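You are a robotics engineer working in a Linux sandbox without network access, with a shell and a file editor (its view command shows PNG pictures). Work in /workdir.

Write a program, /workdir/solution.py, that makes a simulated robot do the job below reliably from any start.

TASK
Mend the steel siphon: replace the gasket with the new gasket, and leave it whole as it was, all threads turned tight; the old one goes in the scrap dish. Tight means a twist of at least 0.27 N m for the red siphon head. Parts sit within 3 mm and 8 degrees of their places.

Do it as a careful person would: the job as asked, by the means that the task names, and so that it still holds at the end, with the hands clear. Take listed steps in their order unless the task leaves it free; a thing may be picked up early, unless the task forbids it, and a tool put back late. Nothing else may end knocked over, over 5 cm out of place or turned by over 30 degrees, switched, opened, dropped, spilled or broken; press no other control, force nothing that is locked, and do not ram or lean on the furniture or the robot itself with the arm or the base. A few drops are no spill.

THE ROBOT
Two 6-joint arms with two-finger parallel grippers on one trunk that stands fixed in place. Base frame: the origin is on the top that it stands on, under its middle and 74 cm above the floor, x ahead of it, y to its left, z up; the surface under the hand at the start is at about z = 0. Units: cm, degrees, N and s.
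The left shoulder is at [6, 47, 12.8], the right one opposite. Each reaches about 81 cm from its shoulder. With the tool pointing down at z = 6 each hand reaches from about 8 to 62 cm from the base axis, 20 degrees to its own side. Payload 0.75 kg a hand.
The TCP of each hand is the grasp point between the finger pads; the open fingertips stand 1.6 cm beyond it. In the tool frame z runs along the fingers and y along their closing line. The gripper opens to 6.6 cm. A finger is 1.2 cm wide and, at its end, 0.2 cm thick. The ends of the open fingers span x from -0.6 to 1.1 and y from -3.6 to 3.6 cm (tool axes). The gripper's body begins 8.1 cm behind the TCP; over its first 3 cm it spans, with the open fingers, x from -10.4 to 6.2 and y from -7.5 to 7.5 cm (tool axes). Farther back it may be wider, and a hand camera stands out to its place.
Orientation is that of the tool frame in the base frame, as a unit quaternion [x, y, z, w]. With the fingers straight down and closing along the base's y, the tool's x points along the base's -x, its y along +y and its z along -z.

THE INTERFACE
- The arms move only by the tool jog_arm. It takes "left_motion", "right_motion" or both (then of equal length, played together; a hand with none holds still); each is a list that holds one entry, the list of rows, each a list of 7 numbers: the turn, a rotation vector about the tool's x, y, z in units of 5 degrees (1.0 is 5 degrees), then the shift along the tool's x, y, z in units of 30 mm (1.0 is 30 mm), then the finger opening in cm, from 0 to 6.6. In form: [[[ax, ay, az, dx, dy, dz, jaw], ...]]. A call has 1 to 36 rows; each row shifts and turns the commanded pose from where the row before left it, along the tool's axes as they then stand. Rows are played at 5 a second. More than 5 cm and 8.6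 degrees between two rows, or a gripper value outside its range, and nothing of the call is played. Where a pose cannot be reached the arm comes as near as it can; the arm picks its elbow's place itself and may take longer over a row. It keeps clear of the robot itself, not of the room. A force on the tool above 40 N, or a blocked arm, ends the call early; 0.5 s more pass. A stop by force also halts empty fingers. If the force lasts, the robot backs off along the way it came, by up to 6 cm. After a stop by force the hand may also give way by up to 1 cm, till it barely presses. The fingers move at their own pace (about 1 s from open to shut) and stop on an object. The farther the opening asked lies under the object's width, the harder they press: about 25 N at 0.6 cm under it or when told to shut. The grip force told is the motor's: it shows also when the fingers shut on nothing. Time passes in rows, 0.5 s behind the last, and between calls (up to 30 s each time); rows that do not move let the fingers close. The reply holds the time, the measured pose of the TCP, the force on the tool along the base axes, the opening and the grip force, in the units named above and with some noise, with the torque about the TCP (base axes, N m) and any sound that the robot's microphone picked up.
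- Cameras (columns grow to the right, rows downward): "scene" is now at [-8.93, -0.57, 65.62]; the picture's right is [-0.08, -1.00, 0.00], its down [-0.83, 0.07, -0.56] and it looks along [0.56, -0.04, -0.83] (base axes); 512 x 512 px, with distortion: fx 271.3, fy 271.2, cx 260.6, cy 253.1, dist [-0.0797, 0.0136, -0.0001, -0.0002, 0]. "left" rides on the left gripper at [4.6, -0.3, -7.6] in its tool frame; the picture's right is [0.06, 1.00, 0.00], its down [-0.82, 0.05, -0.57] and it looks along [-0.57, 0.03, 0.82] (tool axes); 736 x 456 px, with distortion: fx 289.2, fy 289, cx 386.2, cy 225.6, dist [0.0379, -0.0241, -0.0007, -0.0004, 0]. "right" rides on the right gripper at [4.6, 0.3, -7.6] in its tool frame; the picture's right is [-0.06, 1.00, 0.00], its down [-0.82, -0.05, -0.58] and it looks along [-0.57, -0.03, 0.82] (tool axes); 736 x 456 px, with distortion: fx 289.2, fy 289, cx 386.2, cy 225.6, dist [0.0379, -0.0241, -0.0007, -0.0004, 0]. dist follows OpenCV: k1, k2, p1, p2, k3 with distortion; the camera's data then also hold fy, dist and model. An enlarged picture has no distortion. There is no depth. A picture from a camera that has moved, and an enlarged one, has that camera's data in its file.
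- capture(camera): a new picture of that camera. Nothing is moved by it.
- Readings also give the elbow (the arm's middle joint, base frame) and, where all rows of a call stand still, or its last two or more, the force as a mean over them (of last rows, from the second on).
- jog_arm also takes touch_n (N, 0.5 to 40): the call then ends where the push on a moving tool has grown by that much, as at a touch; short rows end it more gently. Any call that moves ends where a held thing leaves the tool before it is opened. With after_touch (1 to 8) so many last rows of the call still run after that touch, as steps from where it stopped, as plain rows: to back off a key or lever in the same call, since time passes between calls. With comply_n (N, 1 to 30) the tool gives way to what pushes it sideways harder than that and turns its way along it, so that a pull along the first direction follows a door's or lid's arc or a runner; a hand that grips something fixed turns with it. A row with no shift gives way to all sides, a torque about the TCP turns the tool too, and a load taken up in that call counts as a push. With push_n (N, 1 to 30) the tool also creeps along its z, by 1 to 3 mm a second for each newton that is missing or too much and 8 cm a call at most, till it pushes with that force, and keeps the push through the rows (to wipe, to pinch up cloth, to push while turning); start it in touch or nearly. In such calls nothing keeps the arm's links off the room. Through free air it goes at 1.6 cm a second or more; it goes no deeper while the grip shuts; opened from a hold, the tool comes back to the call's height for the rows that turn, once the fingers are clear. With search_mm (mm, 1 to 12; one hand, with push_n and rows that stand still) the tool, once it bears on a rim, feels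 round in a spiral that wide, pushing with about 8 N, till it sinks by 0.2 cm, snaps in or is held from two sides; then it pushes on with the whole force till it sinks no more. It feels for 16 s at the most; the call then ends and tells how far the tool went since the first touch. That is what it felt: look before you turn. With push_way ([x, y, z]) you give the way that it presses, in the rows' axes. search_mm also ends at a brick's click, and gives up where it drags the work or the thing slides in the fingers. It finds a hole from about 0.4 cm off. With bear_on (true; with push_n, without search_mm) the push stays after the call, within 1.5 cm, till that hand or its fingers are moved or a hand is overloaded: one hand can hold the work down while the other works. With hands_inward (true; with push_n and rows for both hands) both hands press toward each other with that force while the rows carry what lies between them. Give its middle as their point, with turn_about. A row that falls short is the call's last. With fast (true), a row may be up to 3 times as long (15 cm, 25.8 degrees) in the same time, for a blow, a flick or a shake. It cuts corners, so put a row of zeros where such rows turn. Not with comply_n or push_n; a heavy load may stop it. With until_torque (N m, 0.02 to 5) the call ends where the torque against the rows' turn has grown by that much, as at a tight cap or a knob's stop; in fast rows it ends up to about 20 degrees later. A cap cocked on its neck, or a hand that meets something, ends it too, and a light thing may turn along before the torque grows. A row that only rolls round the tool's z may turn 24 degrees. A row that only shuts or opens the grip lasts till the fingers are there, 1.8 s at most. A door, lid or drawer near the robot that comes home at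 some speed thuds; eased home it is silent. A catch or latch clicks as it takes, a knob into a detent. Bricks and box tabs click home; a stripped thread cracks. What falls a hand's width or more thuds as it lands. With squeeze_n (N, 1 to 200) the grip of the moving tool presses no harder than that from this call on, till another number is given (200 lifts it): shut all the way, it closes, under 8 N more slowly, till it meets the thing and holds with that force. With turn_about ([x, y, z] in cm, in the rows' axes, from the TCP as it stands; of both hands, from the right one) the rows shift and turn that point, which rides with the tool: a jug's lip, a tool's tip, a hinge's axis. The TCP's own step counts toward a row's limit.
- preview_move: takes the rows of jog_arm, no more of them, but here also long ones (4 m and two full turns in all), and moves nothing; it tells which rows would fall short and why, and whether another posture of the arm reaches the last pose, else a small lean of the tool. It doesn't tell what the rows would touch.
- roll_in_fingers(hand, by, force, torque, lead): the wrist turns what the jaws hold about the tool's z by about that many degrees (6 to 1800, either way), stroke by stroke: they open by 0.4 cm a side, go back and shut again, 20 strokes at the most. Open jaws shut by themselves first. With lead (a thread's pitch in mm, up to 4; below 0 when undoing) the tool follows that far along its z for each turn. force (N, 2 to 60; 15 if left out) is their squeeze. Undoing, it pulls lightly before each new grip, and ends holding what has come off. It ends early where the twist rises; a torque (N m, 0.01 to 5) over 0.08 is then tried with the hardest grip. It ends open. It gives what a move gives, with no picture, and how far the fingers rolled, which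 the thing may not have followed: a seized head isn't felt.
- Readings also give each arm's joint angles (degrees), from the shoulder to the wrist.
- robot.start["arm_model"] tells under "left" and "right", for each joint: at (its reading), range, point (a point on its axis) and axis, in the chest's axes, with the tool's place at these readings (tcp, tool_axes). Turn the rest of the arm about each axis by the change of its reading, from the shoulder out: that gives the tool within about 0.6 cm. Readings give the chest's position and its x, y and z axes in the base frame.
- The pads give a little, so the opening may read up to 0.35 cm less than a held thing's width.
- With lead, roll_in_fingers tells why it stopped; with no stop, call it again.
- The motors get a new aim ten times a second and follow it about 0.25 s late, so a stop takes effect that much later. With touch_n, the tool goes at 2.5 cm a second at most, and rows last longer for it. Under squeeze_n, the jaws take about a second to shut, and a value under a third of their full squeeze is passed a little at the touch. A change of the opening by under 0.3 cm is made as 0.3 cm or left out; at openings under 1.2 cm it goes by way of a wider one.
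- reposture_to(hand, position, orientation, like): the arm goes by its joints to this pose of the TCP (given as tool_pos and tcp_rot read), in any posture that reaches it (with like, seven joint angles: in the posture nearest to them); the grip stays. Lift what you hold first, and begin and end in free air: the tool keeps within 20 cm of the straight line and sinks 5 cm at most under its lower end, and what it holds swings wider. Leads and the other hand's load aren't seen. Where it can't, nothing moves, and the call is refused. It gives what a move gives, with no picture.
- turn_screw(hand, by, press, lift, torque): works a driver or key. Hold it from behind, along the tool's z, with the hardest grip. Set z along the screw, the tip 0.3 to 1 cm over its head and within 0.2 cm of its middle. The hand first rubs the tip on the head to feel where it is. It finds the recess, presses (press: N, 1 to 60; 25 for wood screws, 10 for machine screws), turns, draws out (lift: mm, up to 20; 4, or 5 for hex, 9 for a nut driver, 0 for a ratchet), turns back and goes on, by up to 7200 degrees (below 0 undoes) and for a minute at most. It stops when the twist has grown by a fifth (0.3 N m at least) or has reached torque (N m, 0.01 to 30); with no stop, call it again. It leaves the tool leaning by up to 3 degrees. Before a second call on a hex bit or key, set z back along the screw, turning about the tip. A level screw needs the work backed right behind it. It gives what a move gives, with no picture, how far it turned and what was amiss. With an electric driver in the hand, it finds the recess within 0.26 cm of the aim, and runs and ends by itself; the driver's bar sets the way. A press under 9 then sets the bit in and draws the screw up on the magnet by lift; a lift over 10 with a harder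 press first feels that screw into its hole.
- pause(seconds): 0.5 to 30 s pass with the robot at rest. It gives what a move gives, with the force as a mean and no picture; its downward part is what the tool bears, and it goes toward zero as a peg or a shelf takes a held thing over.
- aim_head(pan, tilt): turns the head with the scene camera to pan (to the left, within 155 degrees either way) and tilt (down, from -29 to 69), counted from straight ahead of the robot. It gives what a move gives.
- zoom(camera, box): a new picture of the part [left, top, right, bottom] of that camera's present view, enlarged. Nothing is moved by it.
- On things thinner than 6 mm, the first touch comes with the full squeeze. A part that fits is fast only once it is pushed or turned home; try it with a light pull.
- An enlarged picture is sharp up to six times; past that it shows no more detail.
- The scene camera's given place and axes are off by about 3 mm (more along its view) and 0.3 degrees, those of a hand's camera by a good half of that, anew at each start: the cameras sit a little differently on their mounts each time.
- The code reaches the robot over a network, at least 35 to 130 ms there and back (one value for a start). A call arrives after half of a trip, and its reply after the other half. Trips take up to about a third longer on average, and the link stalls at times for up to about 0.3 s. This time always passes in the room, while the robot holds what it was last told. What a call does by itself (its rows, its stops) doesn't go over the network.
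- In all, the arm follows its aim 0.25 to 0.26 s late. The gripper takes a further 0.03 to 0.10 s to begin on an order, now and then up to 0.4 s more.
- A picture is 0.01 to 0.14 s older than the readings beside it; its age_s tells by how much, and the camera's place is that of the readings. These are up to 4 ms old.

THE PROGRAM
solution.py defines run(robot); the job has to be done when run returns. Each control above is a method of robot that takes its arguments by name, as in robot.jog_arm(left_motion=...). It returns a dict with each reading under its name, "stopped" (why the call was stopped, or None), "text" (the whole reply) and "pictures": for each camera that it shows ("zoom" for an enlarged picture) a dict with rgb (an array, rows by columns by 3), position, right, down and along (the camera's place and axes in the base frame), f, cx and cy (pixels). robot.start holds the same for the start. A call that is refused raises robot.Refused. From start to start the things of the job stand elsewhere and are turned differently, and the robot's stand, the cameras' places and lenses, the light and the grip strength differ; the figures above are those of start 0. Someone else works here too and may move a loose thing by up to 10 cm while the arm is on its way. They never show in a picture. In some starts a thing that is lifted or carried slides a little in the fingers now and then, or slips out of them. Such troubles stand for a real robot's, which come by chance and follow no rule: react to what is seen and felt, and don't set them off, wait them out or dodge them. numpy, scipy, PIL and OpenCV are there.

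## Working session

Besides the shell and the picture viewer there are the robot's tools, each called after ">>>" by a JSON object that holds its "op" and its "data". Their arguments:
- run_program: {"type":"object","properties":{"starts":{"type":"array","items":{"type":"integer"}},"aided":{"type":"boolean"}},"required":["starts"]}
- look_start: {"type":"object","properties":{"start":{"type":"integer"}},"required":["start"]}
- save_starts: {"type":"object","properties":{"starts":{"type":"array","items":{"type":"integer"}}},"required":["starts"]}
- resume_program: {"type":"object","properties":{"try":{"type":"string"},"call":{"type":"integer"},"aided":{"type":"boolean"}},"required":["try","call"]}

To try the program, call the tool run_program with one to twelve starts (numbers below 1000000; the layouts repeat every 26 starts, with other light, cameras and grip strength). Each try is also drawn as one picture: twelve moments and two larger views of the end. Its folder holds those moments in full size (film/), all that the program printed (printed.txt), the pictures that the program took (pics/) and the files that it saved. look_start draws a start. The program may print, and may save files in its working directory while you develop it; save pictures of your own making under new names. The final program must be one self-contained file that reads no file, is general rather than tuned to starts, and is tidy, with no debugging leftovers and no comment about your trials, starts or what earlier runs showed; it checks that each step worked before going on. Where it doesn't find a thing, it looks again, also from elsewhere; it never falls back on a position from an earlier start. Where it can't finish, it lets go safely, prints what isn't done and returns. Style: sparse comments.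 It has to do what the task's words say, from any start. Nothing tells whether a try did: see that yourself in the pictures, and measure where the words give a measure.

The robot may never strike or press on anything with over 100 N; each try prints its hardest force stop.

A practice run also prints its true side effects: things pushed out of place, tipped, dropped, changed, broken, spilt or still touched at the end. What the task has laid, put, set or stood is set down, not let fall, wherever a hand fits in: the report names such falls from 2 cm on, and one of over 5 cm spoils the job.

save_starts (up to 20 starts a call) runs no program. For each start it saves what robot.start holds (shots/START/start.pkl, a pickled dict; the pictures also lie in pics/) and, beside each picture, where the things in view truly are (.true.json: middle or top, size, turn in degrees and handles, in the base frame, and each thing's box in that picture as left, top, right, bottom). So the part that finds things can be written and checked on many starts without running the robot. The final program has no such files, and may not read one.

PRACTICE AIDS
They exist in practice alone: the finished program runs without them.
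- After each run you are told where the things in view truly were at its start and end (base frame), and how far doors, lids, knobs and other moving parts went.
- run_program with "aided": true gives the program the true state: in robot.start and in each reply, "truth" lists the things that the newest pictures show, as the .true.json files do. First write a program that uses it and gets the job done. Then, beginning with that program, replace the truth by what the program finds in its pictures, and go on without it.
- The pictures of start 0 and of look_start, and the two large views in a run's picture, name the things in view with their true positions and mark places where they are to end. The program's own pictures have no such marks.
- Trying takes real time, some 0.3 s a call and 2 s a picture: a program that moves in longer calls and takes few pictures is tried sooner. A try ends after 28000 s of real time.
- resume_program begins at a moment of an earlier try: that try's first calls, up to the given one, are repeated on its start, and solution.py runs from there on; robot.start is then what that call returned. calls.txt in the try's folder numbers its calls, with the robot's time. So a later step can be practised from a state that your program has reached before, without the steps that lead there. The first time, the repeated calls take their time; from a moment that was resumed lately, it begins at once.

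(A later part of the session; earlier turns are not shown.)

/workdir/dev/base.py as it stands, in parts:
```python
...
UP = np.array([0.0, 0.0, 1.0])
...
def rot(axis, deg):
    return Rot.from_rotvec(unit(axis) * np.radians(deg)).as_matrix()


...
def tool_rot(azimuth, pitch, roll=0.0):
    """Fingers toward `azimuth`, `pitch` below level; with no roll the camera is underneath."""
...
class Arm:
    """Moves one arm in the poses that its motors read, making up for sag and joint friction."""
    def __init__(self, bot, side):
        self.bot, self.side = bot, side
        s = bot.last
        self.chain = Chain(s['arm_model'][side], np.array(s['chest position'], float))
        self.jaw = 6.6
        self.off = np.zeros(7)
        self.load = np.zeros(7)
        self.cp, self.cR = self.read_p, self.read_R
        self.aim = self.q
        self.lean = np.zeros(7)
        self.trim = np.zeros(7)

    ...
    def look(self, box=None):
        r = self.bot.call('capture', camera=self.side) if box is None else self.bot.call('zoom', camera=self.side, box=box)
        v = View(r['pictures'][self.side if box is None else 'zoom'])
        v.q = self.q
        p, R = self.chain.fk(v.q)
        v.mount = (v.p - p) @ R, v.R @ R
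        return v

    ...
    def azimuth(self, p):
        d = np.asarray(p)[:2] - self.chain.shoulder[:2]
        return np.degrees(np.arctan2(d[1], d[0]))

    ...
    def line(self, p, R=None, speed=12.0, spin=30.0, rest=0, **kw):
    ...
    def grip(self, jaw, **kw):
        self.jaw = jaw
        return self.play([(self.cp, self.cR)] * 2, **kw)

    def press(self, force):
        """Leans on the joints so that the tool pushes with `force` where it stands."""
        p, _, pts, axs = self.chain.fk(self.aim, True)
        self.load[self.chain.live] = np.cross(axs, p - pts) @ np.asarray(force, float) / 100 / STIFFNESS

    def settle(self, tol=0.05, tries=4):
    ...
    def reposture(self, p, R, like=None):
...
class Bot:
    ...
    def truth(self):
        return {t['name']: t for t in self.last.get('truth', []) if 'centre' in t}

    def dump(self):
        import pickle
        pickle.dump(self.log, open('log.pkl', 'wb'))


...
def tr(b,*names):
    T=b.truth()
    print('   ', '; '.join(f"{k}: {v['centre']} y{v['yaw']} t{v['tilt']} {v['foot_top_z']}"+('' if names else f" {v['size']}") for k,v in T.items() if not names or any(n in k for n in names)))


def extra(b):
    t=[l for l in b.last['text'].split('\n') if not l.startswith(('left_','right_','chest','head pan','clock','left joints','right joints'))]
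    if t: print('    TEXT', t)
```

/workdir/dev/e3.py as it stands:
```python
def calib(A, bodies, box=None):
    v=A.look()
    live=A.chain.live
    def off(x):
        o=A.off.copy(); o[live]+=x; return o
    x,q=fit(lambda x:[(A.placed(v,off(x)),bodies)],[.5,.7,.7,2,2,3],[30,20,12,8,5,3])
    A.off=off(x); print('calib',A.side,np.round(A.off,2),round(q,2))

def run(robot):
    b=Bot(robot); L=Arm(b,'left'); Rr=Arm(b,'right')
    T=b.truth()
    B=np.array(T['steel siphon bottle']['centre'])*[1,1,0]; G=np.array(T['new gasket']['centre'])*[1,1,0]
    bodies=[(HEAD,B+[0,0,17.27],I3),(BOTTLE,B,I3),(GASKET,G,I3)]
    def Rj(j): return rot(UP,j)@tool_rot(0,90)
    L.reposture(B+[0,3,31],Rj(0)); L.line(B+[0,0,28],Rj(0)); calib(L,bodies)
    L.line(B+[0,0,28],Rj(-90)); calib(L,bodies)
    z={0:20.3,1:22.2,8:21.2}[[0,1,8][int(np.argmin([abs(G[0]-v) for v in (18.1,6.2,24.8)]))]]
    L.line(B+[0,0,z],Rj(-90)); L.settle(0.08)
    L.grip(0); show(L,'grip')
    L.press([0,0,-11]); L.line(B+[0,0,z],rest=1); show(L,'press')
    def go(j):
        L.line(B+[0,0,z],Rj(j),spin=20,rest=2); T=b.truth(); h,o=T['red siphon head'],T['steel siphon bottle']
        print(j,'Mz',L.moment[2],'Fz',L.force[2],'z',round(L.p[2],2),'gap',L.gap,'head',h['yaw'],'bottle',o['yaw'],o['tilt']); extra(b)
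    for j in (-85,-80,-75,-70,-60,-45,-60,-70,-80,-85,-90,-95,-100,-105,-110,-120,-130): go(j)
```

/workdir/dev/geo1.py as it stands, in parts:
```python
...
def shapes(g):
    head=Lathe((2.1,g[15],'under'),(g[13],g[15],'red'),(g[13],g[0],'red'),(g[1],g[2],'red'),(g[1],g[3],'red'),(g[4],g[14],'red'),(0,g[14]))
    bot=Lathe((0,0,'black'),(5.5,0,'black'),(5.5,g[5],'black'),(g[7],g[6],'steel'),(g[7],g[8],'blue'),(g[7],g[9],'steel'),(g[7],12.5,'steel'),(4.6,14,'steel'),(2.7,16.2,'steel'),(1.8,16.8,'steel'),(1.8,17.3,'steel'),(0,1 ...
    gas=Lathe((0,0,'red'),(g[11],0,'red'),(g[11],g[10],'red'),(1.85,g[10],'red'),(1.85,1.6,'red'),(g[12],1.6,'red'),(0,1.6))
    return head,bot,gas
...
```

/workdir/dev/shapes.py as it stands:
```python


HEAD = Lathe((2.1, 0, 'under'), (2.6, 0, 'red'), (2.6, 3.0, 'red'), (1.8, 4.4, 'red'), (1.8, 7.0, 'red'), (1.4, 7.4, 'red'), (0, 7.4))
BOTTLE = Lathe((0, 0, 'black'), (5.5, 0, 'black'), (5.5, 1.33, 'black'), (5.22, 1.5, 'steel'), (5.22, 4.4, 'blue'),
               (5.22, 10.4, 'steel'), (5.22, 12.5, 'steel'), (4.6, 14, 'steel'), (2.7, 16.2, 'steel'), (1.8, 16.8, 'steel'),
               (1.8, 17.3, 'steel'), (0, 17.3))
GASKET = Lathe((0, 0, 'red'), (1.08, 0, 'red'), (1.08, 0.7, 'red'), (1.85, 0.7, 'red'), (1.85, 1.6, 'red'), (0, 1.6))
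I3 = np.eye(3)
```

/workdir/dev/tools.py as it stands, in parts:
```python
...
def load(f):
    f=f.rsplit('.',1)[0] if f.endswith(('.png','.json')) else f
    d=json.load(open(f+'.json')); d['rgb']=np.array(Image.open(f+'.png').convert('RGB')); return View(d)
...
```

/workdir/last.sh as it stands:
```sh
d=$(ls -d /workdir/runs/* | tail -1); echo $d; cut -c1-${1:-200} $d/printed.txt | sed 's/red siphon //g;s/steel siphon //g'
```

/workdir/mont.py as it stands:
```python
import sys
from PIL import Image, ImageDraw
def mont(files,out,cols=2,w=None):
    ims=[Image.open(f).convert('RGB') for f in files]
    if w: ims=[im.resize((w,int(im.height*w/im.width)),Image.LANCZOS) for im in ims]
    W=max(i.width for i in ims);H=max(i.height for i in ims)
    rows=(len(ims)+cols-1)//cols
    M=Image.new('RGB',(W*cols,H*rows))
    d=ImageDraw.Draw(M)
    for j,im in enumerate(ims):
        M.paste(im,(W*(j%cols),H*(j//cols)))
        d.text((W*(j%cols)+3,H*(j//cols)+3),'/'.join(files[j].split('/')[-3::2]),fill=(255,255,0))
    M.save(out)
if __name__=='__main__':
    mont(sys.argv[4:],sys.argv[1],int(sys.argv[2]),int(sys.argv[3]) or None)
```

>>> {"op": "run_program", "data": {"starts": [0,1,8], "aided": true}}

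```text
start 0: the program ran to its end; ended at 41 s after 29 calls; force stops 0; side effects: soda head is still touched; picture: runs/013_start0/film.png
truly, at the start (base frame, cm): new gasket middle [18.1, 18.8, 0.8], turned 129.0 degrees; red siphon head middle [25.6, 4.5, 21.1], turned -90.0 degrees; scrap dish top [19.2, -22.6, 0.4], turned -63.0 degrees; steel siphon bottle middle [25.6, 5.0, 9.3], turned -90.0 degrees; tube stand middle [30.6, 25.0, 3.8], turned -90.0 degrees; leaflet middle [52.9, 38.8, 13.3], turned -93.0 degrees; scrap dish middle [19.2, -22.6, 1.3], turned -63.0 degrees
truly, at the end (base frame, cm): new gasket middle [18.1, 18.8, 0.8], turned 129.0 degrees; red siphon head middle [26.1, 4.2, 21.1], turned -109.0 degrees; scrap dish top [19.2, -22.6, 0.4], turned -63.0 degrees; steel siphon bottle middle [26.3, 4.7, 9.3], turned -109.0 degrees; tube stand middle [30.6, 25.0, 3.8], turned -90.0 degrees; scrap dish middle [19.2, -22.6, 1.3], turned -63.0 degrees; leaflet middle [52.9, 38.8, 13.3], turned -93.0 degrees
calib left [ 0.88 -0.39  0.    1.1  -0.5  -0.91  4.41] 0.9
calib left [ 0.55 -0.5   0.    1.38 -0.75 -0.84  4.2 ] 1.0
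11 grip l p [25.46  4.97 20.36] err [-0.14 -0.03  0.06] [-0.1  0.2 -0.3] F [ 1.5 -3.3 -0.9] M [-0.11 -0.02  0.02] gap 5.15 
12 press l p [25.44  4.96 20.35] err [-0.16 -0.04  0.05] [-0.3  0.1 -0.4] F [ 3.9 -8.7 14.6] M [ 0.1   0.2  -0.01] gap 5.15 
-85 Mz -0.33 Fz 8.3 z 20.22 gap 5.11 head -90.0 bottle -90.0 0
-80 Mz -0.19 Fz 8.4 z 20.14 gap 5.08 head -90.0 bottle -90.0 0
-75 Mz -0.58 Fz 10.2 z 20.12 gap 5.06 head -88.0 bottle -90.0 0
-70 Mz -0.62 Fz 8.9 z 20.12 gap 5.06 head -83.0 bottle -90.0 0
-60 Mz -0.37 Fz 11.5 z 20.1 gap 5.06 head -72.0 bottle -90.0 0
-45 Mz -0.12 Fz 9.3 z 20.12 gap 5.06 head -57.0 bottle -90.0 0
-60 Mz 0.31 Fz 10.0 z 20.1 gap 5.06 head -71.0 bottle -90.0 0
-70 Mz 0.51 Fz 11.0 z 20.1 gap 5.06 head -80.0 bottle -90.0 0
-80 Mz 0.63 Fz 11.6 z 20.11 gap 5.06 head -90.0 bottle -90.0 0
-85 Mz 0.78 Fz 10.0 z 20.09 gap 5.06 head -94.0 bottle -94.0 0
-90 Mz 0.68 Fz 4.2 z 20.1 gap 5.08 head -97.0 bottle -97.0 0
-95 Mz 0.65 Fz 10.1 z 20.07 gap 5.09 head -99.0 bottle -99.0 0
-100 Mz 0.54 Fz 5.6 z 20.06 gap 5.11 head -102.0 bottle -102.0 0
-105 Mz 0.52 Fz 9.8 z 20.04 gap 5.11 head -104.0 bottle -104.0 0
-110 Mz 0.41 Fz 9.4 z 20.03 gap 5.06 head -105.0 bottle -105.0 0
-120 Mz 0.53 Fz 6.9 z 20.0 gap 5.04 head -108.0 bottle -108.0 0
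-130 Mz 0.22 Fz 7.3 z 20.0 gap 4.81 head -109.0 bottle -109.0 0

start 1: the program ran to its end; ended at 42 s after 29 calls; force stops 0; side effects: soda head is still touched; picture: runs/013_start1/film.png
truly, at the start (base frame, cm): new gasket middle [6.2, 17.7, 0.8], turned 121.0 degrees; red siphon head middle [25.6, 4.5, 21.1], turned -90.0 degrees; scrap dish top [14.2, -13.2, 0.4], turned -84.0 degrees; steel siphon bottle middle [25.6, 5.0, 9.3], turned -90.0 degrees; tube stand middle [30.6, 25.0, 3.8], turned -90.0 degrees
truly, at the end (base frame, cm): new gasket middle [6.2, 17.7, 0.8], turned 121.0 degrees; red siphon head middle [26.4, 5.1, 21.1], turned -115.0 degrees; scrap dish top [14.2, -13.2, 0.4], turned -84.0 degrees; steel siphon bottle middle [26.6, 5.5, 9.3], turned -115.0 degrees; tube stand middle [30.6, 25.0, 3.8], turned -90.0 degrees; scrap dish middle [14.2, -13.2, 1.3], turned -84.0 degrees; leaflet middle [50.8, 39.6, 13.3], turned -83.0 degrees
calib left [ 0.71  0.33  0.    0.05 -2.87 -1.71  0.17] 0.62
calib left [ 1.42  0.06  0.   -0.19 -3.59 -1.25  0.02] 0.73
11 grip l p [25.62  4.97 22.18] err [ 0.02 -0.03 -0.02] [-0.1  0.   0. ] F [ 5.1 -9.   2.8] M [0.1  0.31 0.01] gap 5.08 
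12 press l p [25.62  4.97 22.16] err [ 0.02 -0.03 -0.04] [-0.3 -0.1  0.1] F [ 4.8 -8.  13.6] M [0.1  0.38 0.02] gap 5.08 
-85 Mz -0.61 Fz 7.9 z 22.14 gap 5.08 head -87.0 bottle -89.0 0
-80 Mz -0.6 Fz 8.5 z 22.13 gap 5.08 head -82.0 bottle -87.0 0
-75 Mz -0.54 Fz 5.4 z 22.13 gap 5.08 head -77.0 bottle -87.0 0
-70 Mz -0.46 Fz 9.1 z 22.13 gap 5.08 head -71.0 bottle -87.0 0
-60 Mz -0.21 Fz 7.5 z 22.14 gap 5.08 head -61.0 bottle -87.0 0
-45 Mz -0.17 Fz 7.1 z 22.16 gap 5.08 head -46.0 bottle -87.0 0
-60 Mz 0.2 Fz 13.1 z 22.15 gap 5.08 head -60.0 bottle -87.0 0
-70 Mz 0.38 Fz 6.1 z 22.14 gap 5.08 head -70.0 bottle -87.0 0
-80 Mz 0.53 Fz 6.5 z 22.12 gap 5.08 head -79.0 bottle -88.0 0
-85 Mz 0.63 Fz 8.5 z 22.11 gap 5.08 head -84.0 bottle -89.0 0
-90 Mz 0.39 Fz 8.2 z 22.11 gap 5.08 head -89.0 bottle -92.0 0
-95 Mz 0.51 Fz 10.9 z 22.1 gap 5.08 head -94.0 bottle -96.0 0
-100 Mz 0.88 Fz 9.2 z 22.08 gap 5.08 head -97.0 bottle -97.0 0
-105 Mz 0.74 Fz 7.2 z 22.07 gap 5.07 head -98.0 bottle -97.0 0
-110 Mz 0.65 Fz 10.6 z 22.08 gap 5.03 head -98.0 bottle -98.0 0
-120 Mz 0.94 Fz 9.9 z 22.06 gap 5.03 head -105.0 bottle -105.0 0
-130 Mz 0.92 Fz 4.1 z 22.06 gap 5.03 head -115.0 bottle -115.0 0

start 8: the program ran to its end; ended at 42 s after 29 calls; force stops 0; side effects: soda head is still touched; picture: runs/013_start8/film.png
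truly, at the start (base frame, cm): new gasket middle [24.8, 36.4, 0.8], turned -150.0 degrees; red siphon head middle [25.6, 4.5, 21.1], turned -90.0 degrees; scrap dish top [21.3, -14.0, 0.4], turned -71.0 degrees; tube stand middle [30.6, 25.0, 3.8], turned -90.0 degrees; steel siphon bottle middle [25.6, 5.0, 9.3], turned -90.0 degrees; leaflet middle [50.9, 40.4, 13.3], turned -81.0 degrees
truly, at the end (base frame, cm): new gasket middle [24.8, 36.4, 0.8], turned -150.0 degrees; red siphon head middle [26.6, 4.6, 21.1], turned -111.0 degrees; scrap dish top [21.3, -14.0, 0.4], turned -71.0 degrees; steel siphon bottle middle [26.8, 5.0, 9.3], turned -111.0 degrees; tube stand middle [30.6, 25.0, 3.8], turned -90.0 degrees; scrap dish middle [21.3, -14.0, 1.3], turned -71.0 degrees; leaflet middle [50.9, 40.4, 13.3], turned -81.0 degrees
calib left [ 0.35  0.55  0.   -0.69 -2.49  0.94 -1.16] 0.61
calib left [ 0.32  0.76  0.   -1.09 -2.28  1.33 -1.26] 0.96
11 grip l p [25.49  4.92 21.26] err [-0.11 -0.08  0.06] [ 0.1  0.2 -0.1] F [-4.8  7.2  0.1] M [-0.07 -0.15  0.01] gap 5.15 
12 press l p [25.48  4.92 21.24] err [-0.12 -0.08  0.04] [ 0.2  0.3 -0.3] F [-4.5  5.1 11.7] M [ 0.08 -0.15  0.05] gap 5.15 
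-85 Mz -0.36 Fz 12.3 z 21.05 gap 5.13 head -90.0 bottle -90.0 0
-80 Mz -0.24 Fz 12.9 z 20.91 gap 5.06 head -90.0 bottle -90.0 0
-75 Mz -0.63 Fz 13.4 z 20.87 gap 5.06 head -87.0 bottle -90.0 0
-70 Mz -0.6 Fz 11.6 z 20.88 gap 5.06 head -82.0 bottle -90.0 0
-60 Mz -0.4 Fz 8.0 z 20.86 gap 5.06 head -73.0 bottle -90.0 0
-45 Mz -0.14 Fz 14.3 z 20.86 gap 5.06 head -57.0 bottle -90.0 0
-60 Mz 0.37 Fz 11.0 z 20.84 gap 5.06 head -71.0 bottle -90.0 0
-70 Mz 0.5 Fz 15.9 z 20.82 gap 5.06 head -80.0 bottle -90.0 0
-80 Mz 0.68 Fz 10.6 z 20.81 gap 5.06 head -90.0 bottle -90.0 0
-85 Mz 0.79 Fz 13.9 z 20.73 gap 5.08 head -92.0 bottle -92.0 0
-90 Mz 0.69 Fz 13.8 z 20.68 gap 5.11 head -96.0 bottle -95.0 0
-95 Mz 0.68 Fz 13.3 z 20.66 gap 5.11 head -99.0 bottle -99.0 0
-100 Mz 0.68 Fz 6.7 z 20.63 gap 5.11 head -102.0 bottle -102.0 0
-105 Mz 0.71 Fz 14.8 z 20.62 gap 5.13 head -105.0 bottle -105.0 0
-110 Mz 0.45 Fz 8.5 z 20.62 gap 5.06 head -106.0 bottle -106.0 0
-120 Mz 0.62 Fz 6.6 z 20.57 gap 5.01 head -109.0 bottle -109.0 0
-130 Mz 0.22 Fz 9.6 z 20.53 gap 4.83 head -111.0 bottle -111.0 0
```

```bash
cd /workdir
python3 - <<'E'
s=open('dev/e3.py').read()
a=s.index('def run(robot)')
s=s[:a]+'''def run(robot):
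    b=Bot(robot); L=Arm(b,'left'); Rr=Arm(b,'right')
    T=b.truth()
    B=np.array(T['steel siphon bottle']['centre'])*[1,1,0]; G=np.array(T['new gasket']['centre'])*[1,1,0]
    bodies=[(HEAD,B+[0,0,17.27],I3),(BOTTLE,B,I3),(GASKET,G,I3)]
    az=Rr.azimuth(B); d=np.array([np.cos(np.radians(az)),np.sin(np.radians(az)),0])
    Rr.reposture(B-d*16+[0,0,24],tool_rot(az,35)); calib(Rr,bodies)
    def Rj(j): return rot(UP,j)@tool_rot(0,90)
    L.reposture(B+[0,3,31],Rj(0)); L.line(B+[0,0,28],Rj(0)); calib(L,bodies)
    L.line(B+[0,0,28],Rj(-90)); calib(L,bodies)
    z=22.2
    def st(j):
        T=b.truth(); h,o=T['red siphon head'],T['steel siphon bottle']
        print(b.n,j,'Mz',L.moment[2],'Fz',L.force[2],'z',round(L.p[2],2),'gap',L.gap,'head',h['yaw'],h['foot_top_z'],h['tilt'],'bottle',o['centre'],o['yaw'],o['tilt']); extra(b)
    for k in range(6):
        L.line(B+[0,0,z],Rj(-90)); L.settle(0.1)
        L.grip(0)
        if k==0:
            L.press([0,0,-14]); L.line(B+[0,0,z],rest=1)
            L.line(B+[0,0,z],Rj(-40),spin=20); st(-40); L.press([0,0,0])
        L.line(B+[0,0,z+.07],Rj(0)); st(0)
        z+=0.15
        L.line(B+[0,0,z],Rj(90)); st(90)
        L.line(B+[0,0,z+0.5],speed=2); st('lift')
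        Rr.look([310,100,470,260])
        if b.truth()['steel siphon bottle']['foot_top_z'][0]<0.15 and b.truth()['red siphon head']['foot_top_z'][0]>z-22.2+17.3+0.25: break
        L.line(B+[0,0,z],speed=2)
        L.grip(6.6); L.line(B+[0,0,28.5]); L.line(B+[0,0,28.5],Rj(0));L.line(B+[0,0,28.5],Rj(-90))
    for zz in (25,27,29,30.5):
        L.line(B+[0,0,zz],speed=3); st('up'); Rr.look([310,100,470,260])
    tr(b)
'''
open('dev/e3.py','w').write(s)
E
cat dev/base.py dev/vis.py dev/shapes.py dev/e3.py > solution.py
```

```text
(no output)
```

>>> {"op": "run_program", "data": {"starts": [0], "aided": true}}

```text
start 0: the program crashed; ended at 76 s after 42 calls; force stops 0; side effects: soda head is still touched; picture: runs/014_start0/film.png
truly, at the start (base frame, cm): new gasket middle [18.1, 18.8, 0.8], turned 129.0 degrees; red siphon head middle [25.6, 4.5, 21.1], turned -90.0 degrees; scrap dish top [19.2, -22.6, 0.4], turned -63.0 degrees; steel siphon bottle middle [25.6, 5.0, 9.3], turned -90.0 degrees; tube stand middle [30.6, 25.0, 3.8], turned -90.0 degrees; leaflet middle [52.9, 38.8, 13.3], turned -93.0 degrees; scrap dish middle [19.2, -22.6, 1.3], turned -63.0 degrees
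truly, at the end (base frame, cm): new gasket middle [18.1, 18.8, 0.8], turned 129.0 degrees; red siphon head middle [21.4, 3.7, 21.6], turned 16.0 degrees; scrap dish top [19.2, -22.6, 0.4], turned -63.0 degrees; steel siphon bottle middle [20.6, 4.2, 9.5], turned 66.0 degrees; scrap dish middle [19.2, -22.6, 1.3], turned -63.0 degrees; tube stand middle [30.6, 25.0, 3.8], turned -90.0 degrees
calib right [ 0.46 -0.76  0.    0.36  0.5  -0.81  1.08] 0.73
calib left [ 0.89 -0.32  0.    0.96 -0.52 -0.86  4.48] 0.89
calib left [ 0.59 -0.4   0.    1.26 -0.83 -0.76  4.31] 0.98
11 -40 Mz -0.2 Fz 13.1 z 22.03 gap 4.97 head -53.0 [17.3, 24.9] 0 bottle [25.6, 5.0, 9.3] -90.0 0
12 0 Mz -0.13 Fz -8.5 z 22.29 gap 4.9 head -12.0 [17.4, 25.0] 0 bottle [25.4, 4.9, 9.3] -86.0 0
13 90 Mz -0.14 Fz 1.1 z 22.49 gap 4.84 head 77.0 [17.4, 25.1] 0 bottle [25.0, 4.2, 9.3] -74.0 0
14 lift Mz -0.14 Fz -6.9 z 22.5 gap 4.82 head 77.0 [17.4, 25.1] 0 bottle [25.0, 4.2, 9.3] -74.0 0
25 0 Mz -0.17 Fz -9.1 z 22.61 gap 4.84 head 167.0 [17.4, 25.4] 2 bottle [26.1, 4.2, 9.4] -57.0 2
26 90 Mz -0.19 Fz -2.1 z 22.81 gap 4.79 head -103.0 [17.5, 25.5] 2 bottle [26.6, 5.9, 9.4] -27.0 2
27 lift Mz -0.07 Fz -6.1 z 22.8 gap 4.79 head -102.0 [17.5, 25.4] 2 bottle [26.6, 5.9, 9.4] -27.0 2
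40 0 Mz -0.16 Fz 1.9 z 23.11 gap 4.46 head -24.0 [17.2, 26.2] 6 bottle [22.2, 5.2, 9.7] 49.0 6
41 90 Mz -0.03 Fz 1.2 z 23.14 gap 0.72 head 16.0 [17.6, 25.6] 3 bottle [20.6, 4.2, 9.5] 66.0 3
    TEXT ['stopped in row 5 (left hand): the held thing left the tool; the commanded pose is now the measured one']
Traceback (most recent call last):
  File "solution.py", line 492, in run
    L.line(B+[0,0,z+0.5],speed=2); st('lift')
    ~~~~~~^^^^^^^^^^^^^^^^^^^^^^^
  File "solution.py", line 162, in line
    return self.follow(path + path[-1:] * rest, **kw)
           ~~~~~~~~~~~^^^^^^^^^^^^^^^^^^^^^^^^^^^^^^^
  File "solution.py", line 150, in follow
    return self.play(poses, **kw)
           ~~~~~~~~~^^^^^^^^^^^^^
  File "solution.py", line 136, in play
    r = self.bot.call('jog_arm', **{self.side + '_motion': [rows]}, **kw)
  File "solution.py", line 200, in call
    r = getattr(self.robot, name)(**kw)
Refused: row 1 steps farther than a row can; nothing moved
```

```bash
cd /workdir; python3 - <<'E'
s=open('dev/e3.py').read()
a=s.index('    for k in range(6):')
s=s[:a]+'''    for k in range(7):
        L.line(B+[0,0,z],Rj(-90)); L.settle(0.1)
        L.grip(0)
        L.press([0,0,-14 if k==0 else -10]); L.line(B+[0,0,z],rest=1)
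        for j in (-45,0,45,90):
            L.line(B+[0,0,z],Rj(j),spin=30); z=L.p[2]; st(j)
        L.press([0,0,0]); L.line(B+[0,0,z])
        L.grip(6.6); L.line(B+[0,0,28.5]); L.line(B+[0,0,28.5],Rj(0));L.line(B+[0,0,28.5],Rj(-90))
        Rr.look([310,100,470,260])
        z=b.truth()['red siphon head']['foot_top_z'][0]+5
'''
open('dev/e3.py','w').write(s)
s=open('dev/base.py').read()
s=s.replace("""                self.cp, self.cR = self.read_p, self.read_R
                break""","""                self.cp, self.cR = self.read_p, self.read_R
                self.aim = self.q
                break""")
open('dev/base.py','w').write(s)
E
cat dev/base.py dev/vis.py dev/shapes.py dev/e3.py > solution.py
```

```text
(no output)
```

>>> {"op": "run_program", "data": {"starts": [0], "aided": true}}

```text
start 0: the program ran to its end; ended at 207 s after 114 calls; force stops 0; side effects: none; picture: runs/015_start0/film.png
truly, at the start (base frame, cm): new gasket middle [18.1, 18.8, 0.8], turned 129.0 degrees; red siphon head middle [25.6, 4.5, 21.1], turned -90.0 degrees; scrap dish top [19.2, -22.6, 0.4], turned -63.0 degrees; steel siphon bottle middle [25.6, 5.0, 9.3], turned -90.0 degrees; tube stand middle [30.6, 25.0, 3.8], turned -90.0 degrees; leaflet middle [52.9, 38.8, 13.3], turned -93.0 degrees; scrap dish middle [19.2, -22.6, 1.3], turned -63.0 degrees
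truly, at the end (base frame, cm): new gasket middle [18.1, 18.8, 0.8], turned 129.0 degrees; red siphon head middle [25.4, 5.0, 22.0], turned 76.0 degrees; scrap dish top [19.2, -22.6, 0.4], turned -63.0 degrees; steel siphon bottle middle [25.2, 4.5, 9.3], turned -83.0 degrees; scrap dish middle [19.2, -22.6, 1.3], turned -63.0 degrees; tube stand middle [30.6, 25.0, 3.8], turned -90.0 degrees
ap 5.0 head 32.0 [17.4, 25.0] 0 bottle [25.6, 5.0, 9.3] -90.0 0
18 90 Mz -0.2 Fz 15.4 z 22.08 gap 5.0 head 77.0 [17.4, 25.2] 1 bottle [25.6, 4.8, 9.3] -89.0 1
32 -45 Mz -0.15 Fz 11.0 z 22.37 gap 4.9 head 122.0 [17.5, 25.1] 0 bottle [25.5, 4.9, 9.3] -88.0 0
33 0 Mz -0.1 Fz 13.0 z 22.43 gap 4.88 head 167.0 [17.5, 25.1] 0 bottle [25.5, 4.9, 9.3] -88.0 0
34 45 Mz -0.13 Fz 9.6 z 22.49 gap 4.88 head -148.0 [17.6, 25.2] 0 bottle [25.5, 4.9, 9.3] -88.0 0
35 90 Mz -0.15 Fz 6.3 z 22.58 gap 4.88 head -103.0 [17.6, 25.3] 1 bottle [25.4, 4.7, 9.3] -87.0 1
48 -45 Mz -0.13 Fz 15.2 z 22.59 gap 4.84 head -58.0 [17.6, 25.2] 0 bottle [25.4, 4.8, 9.3] -86.0 0
49 0 Mz -0.14 Fz 14.0 z 22.62 gap 4.84 head -13.0 [17.7, 25.3] 0 bottle [25.4, 4.8, 9.3] -86.0 0
50 45 Mz -0.14 Fz 8.7 z 22.69 gap 4.84 head 32.0 [17.7, 25.4] 0 bottle [25.4, 4.7, 9.3] -86.0 0
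51 90 Mz -0.18 Fz 11.9 z 22.71 gap 4.86 head 77.0 [17.7, 25.4] 1 bottle [25.3, 4.5, 9.3] -84.0 1
61 -45 Mz -0.17 Fz 13.1 z 22.77 gap 4.82 head 122.0 [17.8, 25.4] 0 bottle [25.2, 4.6, 9.3] -83.0 0
62 0 Mz -0.1 Fz 0.8 z 22.82 gap 4.82 head 167.0 [17.8, 25.4] 0 bottle [25.2, 4.6, 9.3] -83.0 0
63 45 Mz -0.15 Fz 6.2 z 22.88 gap 4.82 head -148.0 [17.8, 25.5] 0 bottle [25.2, 4.6, 9.3] -83.0 0
64 90 Mz -0.18 Fz 13.2 z 22.94 gap 4.81 head -103.0 [17.9, 25.5] 0 bottle [25.2, 4.6, 9.3] -83.0 0
75 -45 Mz -0.17 Fz 13.8 z 22.99 gap 4.81 head -58.0 [17.9, 25.5] 0 bottle [25.2, 4.6, 9.3] -83.0 0
76 0 Mz -0.1 Fz 8.7 z 23.02 gap 4.81 head -13.0 [18.0, 25.6] 0 bottle [25.2, 4.6, 9.3] -83.0 0
77 45 Mz -0.18 Fz 12.6 z 23.08 gap 4.81 head 32.0 [18.0, 25.6] 0 bottle [25.2, 4.6, 9.3] -83.0 0
78 90 Mz -0.16 Fz 5.0 z 23.14 gap 4.79 head 76.0 [18.0, 25.6] 0 bottle [25.2, 4.6, 9.3] -83.0 0
89 -45 Mz -0.14 Fz 14.7 z 23.01 gap 4.86 head 122.0 [18.1, 25.7] 0 bottle [25.2, 4.6, 9.3] -83.0 0
90 0 Mz -0.16 Fz 15.5 z 23.02 gap 4.86 head 166.0 [18.1, 25.7] 0 bottle [25.2, 4.6, 9.3] -83.0 0
91 45 Mz -0.16 Fz 14.8 z 23.04 gap 4.88 head -149.0 [18.1, 25.8] 0 bottle [25.2, 4.6, 9.3] -83.0 0
92 90 Mz -0.13 Fz 13.0 z 23.07 gap 4.88 head -104.0 [18.2, 25.8] 0 bottle [25.2, 4.6, 9.3] -83.0 0
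105 -45 Mz -0.29 Fz 16.8 z 23.1 gap 4.88 head -59.0 [18.2, 25.8] 0 bottle [25.2, 4.5, 9.3] -83.0 0
106 0 Mz -0.33 Fz 17.2 z 23.09 gap 4.88 head -14.0 [18.2, 25.8] 0 bottle [25.2, 4.5, 9.3] -83.0 0
107 45 Mz -0.3 Fz 14.1 z 23.09 gap 4.88 head 31.0 [18.2, 25.8] 0 bottle [25.2, 4.5, 9.3] -83.0 0
108 90 Mz -0.22 Fz 8.0 z 23.08 gap 4.9 head 76.0 [18.2, 25.8] 0 bottle [25.2, 4.5, 9.3] -83.0 0
```

```bash
cd /workdir
cat > dev/harness.py <<'E'


import pickle as _pickle
_run = run


class _Dev:
    def __init__(self, robot):
        self.robot, self.Refused, self.log, self.old = robot, robot.Refused, [], []
        self.start = robot.start
        if RESUME:
            self.start, old = _pickle.load(open(f'/workdir/runs/{RESUME[0]}/log.pkl', 'rb'))
            self.old = old[:RESUME[1]]

    def __getattr__(self, name):
        def call(**kw):
            n = len(self.log)
            if n < len(self.old):
                assert self.old[n][0] == name, (n, self.old[n][0], name)
                r = self.old[n][2]
                if n == len(self.old) - 1:
                    print('---- live from here')
            else:
                try:
                    r = getattr(self.robot, name)(**kw)
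                except self.Refused as e:
                    r = e.args[0]
            self.log.append((name, kw, r))
            if isinstance(r, str):
                raise self.Refused(r)
            return r
        return call


def run(robot):
    d = _Dev(robot)
    try:
        _run(d)
    finally:
        _pickle.dump((d.start, d.log), open('log.pkl', 'wb'))
E
cat > build.sh <<'E'
cd /workdir/dev; cat $1 > ../solution.py
if [ -n "$2" ]; then echo "RESUME=('$2',$3)" >> ../solution.py; else echo "RESUME=None" >> ../solution.py; fi
cat harness.py >> ../solution.py; python3 -m py_compile ../solution.py
E
python3 - <<'E'
s=open('dev/e3.py').read()
s=s.replace('range(7)','range(6)').replace("        Rr.look([310,100,470,260])\n","").replace("; st(j)","").replace("for j in (-45,0,45,90):","for j in (0,90 if k<5 else 120-15):").replace("L.line(B+[0,0,28.5],Rj(0));L.line(B+[0,0,28.5],Rj(-90))","L.line(B+[0,0,28.5],Rj(0));L.line(B+[0,0,28.5],Rj(-90)); Rr.look()")
s+='''    B=np.array(b.truth()['steel siphon bottle']['centre'])*[1,1,0]
    print('MARK',b.n); st('off')
    L.line(B+[0,0,21],Rj(-90)); L.settle(0.1); L.grip(0)
    for zz in (22.5,25,27,29):
        L.line(B+[0,0,zz],speed=3); st('up'); Rr.look([310,100,470,260])
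    L.line(B+[-8,16,28]); tr(b)
    print('MARK',b.n)
    Rr.look(); Rr.look([340,110,440,200])
    b.call('zoom',camera='scene',box=[180,200,280,300]); tr(b)
'''
open('dev/e3.py','w').write(s)
E
sh build.sh "base.py vis.py shapes.py e3.py"
```

```text
(no output)
```

>>> {"op": "run_program", "data": {"starts": [0], "aided": true}}

```text
start 0: the program ran to its end; ended at 180 s after 98 calls; force stops 1, the hardest at 40 N; side effects: soda bottle was pushed out of place; soda head is still touched; picture: runs/016_start0/film.png
truly, at the start (base frame, cm): new gasket middle [18.1, 18.8, 0.8], turned 129.0 degrees; red siphon head middle [25.6, 4.5, 21.1], turned -90.0 degrees; scrap dish top [19.2, -22.6, 0.4], turned -63.0 degrees; steel siphon bottle middle [25.6, 5.0, 9.3], turned -90.0 degrees; tube stand middle [30.6, 25.0, 3.8], turned -90.0 degrees; leaflet middle [52.9, 38.8, 13.3], turned -93.0 degrees; scrap dish middle [19.2, -22.6, 1.3], turned -63.0 degrees
truly, at the end (base frame, cm): new gasket middle [18.1, 18.8, 0.8], turned 129.0 degrees; red siphon head middle [24.9, 5.3, 23.7], turned -85.0 degrees; scrap dish top [19.2, -22.6, 0.4], turned -63.0 degrees; steel siphon bottle middle [24.4, 5.4, 11.0], turned -83.0 degrees; scrap dish middle [19.2, -22.6, 1.3], turned -63.0 degrees; tube stand middle [30.6, 25.0, 3.8], turned -90.0 degrees
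calib right [ 0.45 -0.77  0.    0.35  0.5  -0.78  1.12] 0.74
calib left [ 0.91 -0.33  0.    1.04 -0.52 -0.91  4.5 ] 0.89
calib left [ 0.61 -0.44  0.    1.25 -0.78 -0.84  4.33] 1.0
MARK 84
84 off Mz 0.12 Fz -6.3 z 28.3 gap 6.61 head -88.0 [18.2, 25.8] 0 bottle [25.3, 4.7, 9.3] -85.0 0
    TEXT ['taken']
87 up Mz -0.07 Fz -16.9 z 20.95 gap 5.13 head -88.0 [18.2, 25.9] 0 bottle [25.3, 4.8, 9.3] -85.0 0
89 up Mz -0.06 Fz -20.4 z 23.47 gap 5.13 head -88.0 [20.7, 28.4] 0 bottle [25.3, 4.8, 11.8] -85.0 0
91 up Mz -0.06 Fz -21.4 z 25.49 gap 5.13 head -88.0 [22.8, 30.4] 0 bottle [25.3, 4.8, 13.8] -85.0 0
93 up Mz -0.02 Fz -22.2 z 27.43 gap 5.13 head -88.0 [24.7, 32.3] 0 bottle [25.3, 4.7, 15.7] -85.0 0
    new gasket: [18.1, 18.8, 0.8] y129.0 t0 [0.0, 1.6] [3.7, 3.7, 1.6]; red siphon head: [24.9, 5.3, 23.8] y-85.0 t2 [19.9, 27.7] [13.0, 5.2, 7.6]; steel siphon bottle: [24.4, 5.7, 11.0] y-83.0 t2 [1.6, 20.5] [11.0, 11.0, 18.5]; scrap dish: [19.2, -22.6, 1.3] y-63.0 t0 [0.0, 2.5] [13.0, 10.0, 2.5]; tube stand: [30.6, 25.0, 3.8] y-90.0 t0 [0.0, 7.5] [9.0, 9.0, 7.5]
MARK 95
    new gasket: [18.1, 18.8, 0.8] y129.0 t0 [0.0, 1.6] [3.7, 3.7, 1.6]; red siphon head: [24.9, 5.3, 23.7] y-85.0 t3 [19.6, 27.8] [13.0, 5.2, 7.6]; steel siphon bottle: [24.4, 5.4, 11.0] y-83.0 t3 [1.4, 20.6] [11.0, 11.0, 18.5]; scrap dish: [19.2, -22.6, 1.3] y-63.0 t0 [0.0, 2.5] [13.0, 10.0, 2.5]; tube stand: [30.6, 25.0, 3.8] y-90.0 t0 [0.0, 7.5] [9.0, 9.0, 7.5]
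```

```bash
cd /workdir; d=$(ls -d runs/* | tail -1); python3 mont.py pics/m.png 3 520 $(ls $d/pics/*.png | tail -n 7 | grep -v right)
```

```text
(no output)
```

View /workdir/pics/m.png

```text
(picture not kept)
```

```bash
cd /workdir; python3 - <<'E'
s=open('dev/e3.py').read()
a=s.index("    for zz in (22.5,25,27,29):")
s=s[:a]+'''    L.press([0,0,4])
    for j in (-90,-75,-60,-45,-30,0,45,90):
        L.line(B+[0,0,21.3],Rj(j),speed=3); st(j)
        if b.truth()['red siphon head']['foot_top_z'][0]>18.45: break
    L.press([0,0,0])
    for zz in (22.5,25,27,29):
        L.line(B+[0,0,zz],speed=3); st('up'); Rr.look([310,100,470,260])
        if b.truth()['steel siphon bottle']['foot_top_z'][0]>0.5: return
    L.line(B+[-8,16,28]); tr(b)
    print('MARK',b.n)
    Rr.look(); Rr.look([340,110,440,200])
    b.call('zoom',camera='scene',box=[180,200,280,300]); tr(b)
'''
open('dev/e3.py','w').write(s)
E
sh build.sh "base.py vis.py shapes.py e3.py" 016_start0 84
```

```text
(no output)
```

>>> {"op": "resume_program", "data": {"try": "016_start0", "call": 84, "aided": true}}

```text
start 0: the program ran to its end; ended at 187 s after 19 calls; force stops 0; side effects: soda head is still touched; picture: runs/017_start0/film.png
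truly, at the start (base frame, cm): new gasket middle [18.1, 18.8, 0.8], turned 129.0 degrees; red siphon head middle [25.6, 4.5, 21.1], turned -90.0 degrees; scrap dish top [19.2, -22.6, 0.4], turned -63.0 degrees; steel siphon bottle middle [25.6, 5.0, 9.3], turned -90.0 degrees; tube stand middle [30.6, 25.0, 3.8], turned -90.0 degrees; leaflet middle [52.9, 38.8, 13.3], turned -93.0 degrees; scrap dish middle [19.2, -22.6, 1.3], turned -63.0 degrees
truly, at the end (base frame, cm): new gasket middle [18.1, 18.8, 0.8], turned 129.0 degrees; white dip tube middle [25.2, 4.7, 12.8], turned -67.0 degrees; brass valve middle [25.2, 4.7, 21.9], turned -66.0 degrees; valve spring middle [25.2, 4.7, 22.7], turned -66.0 degrees; red siphon head middle [17.5, 20.2, 29.1], turned -58.0 degrees; gasket middle [25.2, 4.7, 18.6], turned -66.0 degrees; scrap dish top [19.2, -22.6, 0.4], turned -63.0 degrees; steel siphon bottle middle [25.2, 4.7, 9.3], turned -66.0 degrees; scrap dish middle [19.2, -22.6, 1.3], turned -63.0 degrees; tube stand middle [30.6, 25.0, 3.8], turned -90.0 degrees; leaflet middle [52.9, 38.8, 13.3], turned -93.0 degrees
calib right [ 0.45 -0.77  0.    0.35  0.5  -0.78  1.12] 0.74
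calib left [ 0.91 -0.33  0.    1.04 -0.52 -0.91  4.5 ] 0.89
calib left [ 0.61 -0.44  0.    1.25 -0.78 -0.84  4.33] 1.0
---- live from here
MARK 84
84 off Mz 0.12 Fz -6.3 z 28.3 gap 6.61 head -88.0 [18.2, 25.8] 0 bottle [25.3, 4.7, 9.3] -85.0 0
    TEXT ['taken']
89 -90 Mz -0.07 Fz -16.5 z 21.04 gap 5.13 head -88.0 [18.2, 25.9] 0 bottle [25.3, 4.7, 9.3] -85.0 0
90 -75 Mz -0.09 Fz -12.1 z 21.03 gap 5.13 head -73.0 [18.2, 25.8] 0 bottle [25.3, 4.8, 9.3] -72.0 0
91 -60 Mz -0.1 Fz -4.5 z 21.49 gap 5.13 head -58.0 [18.6, 26.3] 0 bottle [25.2, 4.7, 9.3] -66.0 0
92 up Mz 0.0 Fz -6.7 z 22.26 gap 5.13 head -58.0 [19.4, 27.1] 0 bottle [25.2, 4.7, 9.3] -66.0 0
94 up Mz 0.0 Fz -7.1 z 24.72 gap 5.13 head -58.0 [21.9, 29.5] 0 bottle [25.2, 4.7, 9.3] -66.0 0
96 up Mz 0.03 Fz -8.6 z 26.75 gap 5.13 head -58.0 [23.9, 31.5] 0 bottle [25.2, 4.7, 9.3] -66.0 0
98 up Mz -0.03 Fz -9.8 z 28.68 gap 5.13 head -58.0 [25.8, 33.5] 0 bottle [25.2, 4.7, 9.3] -66.0 0
    new gasket: [18.1, 18.8, 0.8] y129.0 t0 [0.0, 1.6] [3.7, 3.7, 1.6]; white dip tube: [25.2, 4.7, 12.8] y-67.0 t0 [4.4, 21.1] [3.6, 3.6, 16.7]; brass valve: [25.2, 4.7, 21.9] y-66.0 t0 [20.3, 23.5] [2.1, 2.1, 3.2]; valve spring: [25.2, 4.7, 22.7] y-66.0 t0 [21.6, 23.8] [1.5, 1.5, 2.2]; red siphon head: [17.5, 20.1, 29.1] y-58.0 t0 [25.3, 33.0] [13.0, 5.2, 7.6]; gasket: [25.2, 4.7, 18.6] y-66.0 t0 [17.8, 19.4] [3.7, 3.7, 1.6]; steel siphon bottle: [25.2, 4.7, 9.3] y-66.0 t0 [0.0, 18.5] [11.0, 11.0, 18.5]; scrap dish: [19.2, -22.6, 1.3] y-63.0 t0 [0.0, 2.5] [13.0, 10.0, 2.5]; tube stand: [30.6, 25.0, 3.8] y-90.0 t0 [0.0, 7.5] [9.0, 9.0, 7.5]; leaflet: [52.9, 38.8, 13.3] y-93.0 t0 [0.0, 26.5] [42.0, 19.3, 26.5]
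MARK 100
    new gasket: [18.1, 18.8, 0.8] y129.0 t0 [0.0, 1.6] [3.7, 3.7, 1.6]; white dip tube: [25.2, 4.7, 12.8] y-67.0 t0 [4.4, 21.1] [3.6, 3.6, 16.7]; brass valve: [25.2, 4.7, 21.9] y-66.0 t0 [20.3, 23.5] [2.1, 2.1, 3.2]; valve spring: [25.2, 4.7, 22.7] y-66.0 t0 [21.6, 23.8] [1.5, 1.5, 2.2]; red siphon head: [17.5, 20.2, 29.1] y-58.0 t0 [25.3, 32.9] [13.0, 5.2, 7.6]; gasket: [25.2, 4.7, 18.6] y-66.0 t0 [17.8, 19.4] [3.7, 3.7, 1.6]; steel siphon bottle: [25.2, 4.7, 9.3] y-66.0 t0 [0.0, 18.5] [11.0, 11.0, 18.5]; scrap dish: [19.2, -22.6, 1.3] y-63.0 t0 [0.0, 2.5] [13.0, 10.0, 2.5]; tube stand: [30.6, 25.0, 3.8] y-90.0 t0 [0.0, 7.5] [9.0, 9.0, 7.5]; leaflet: [52.9, 38.8, 13.3] y-93.0 t0 [0.0, 26.5] [42.0, 19.3, 26.5]
```

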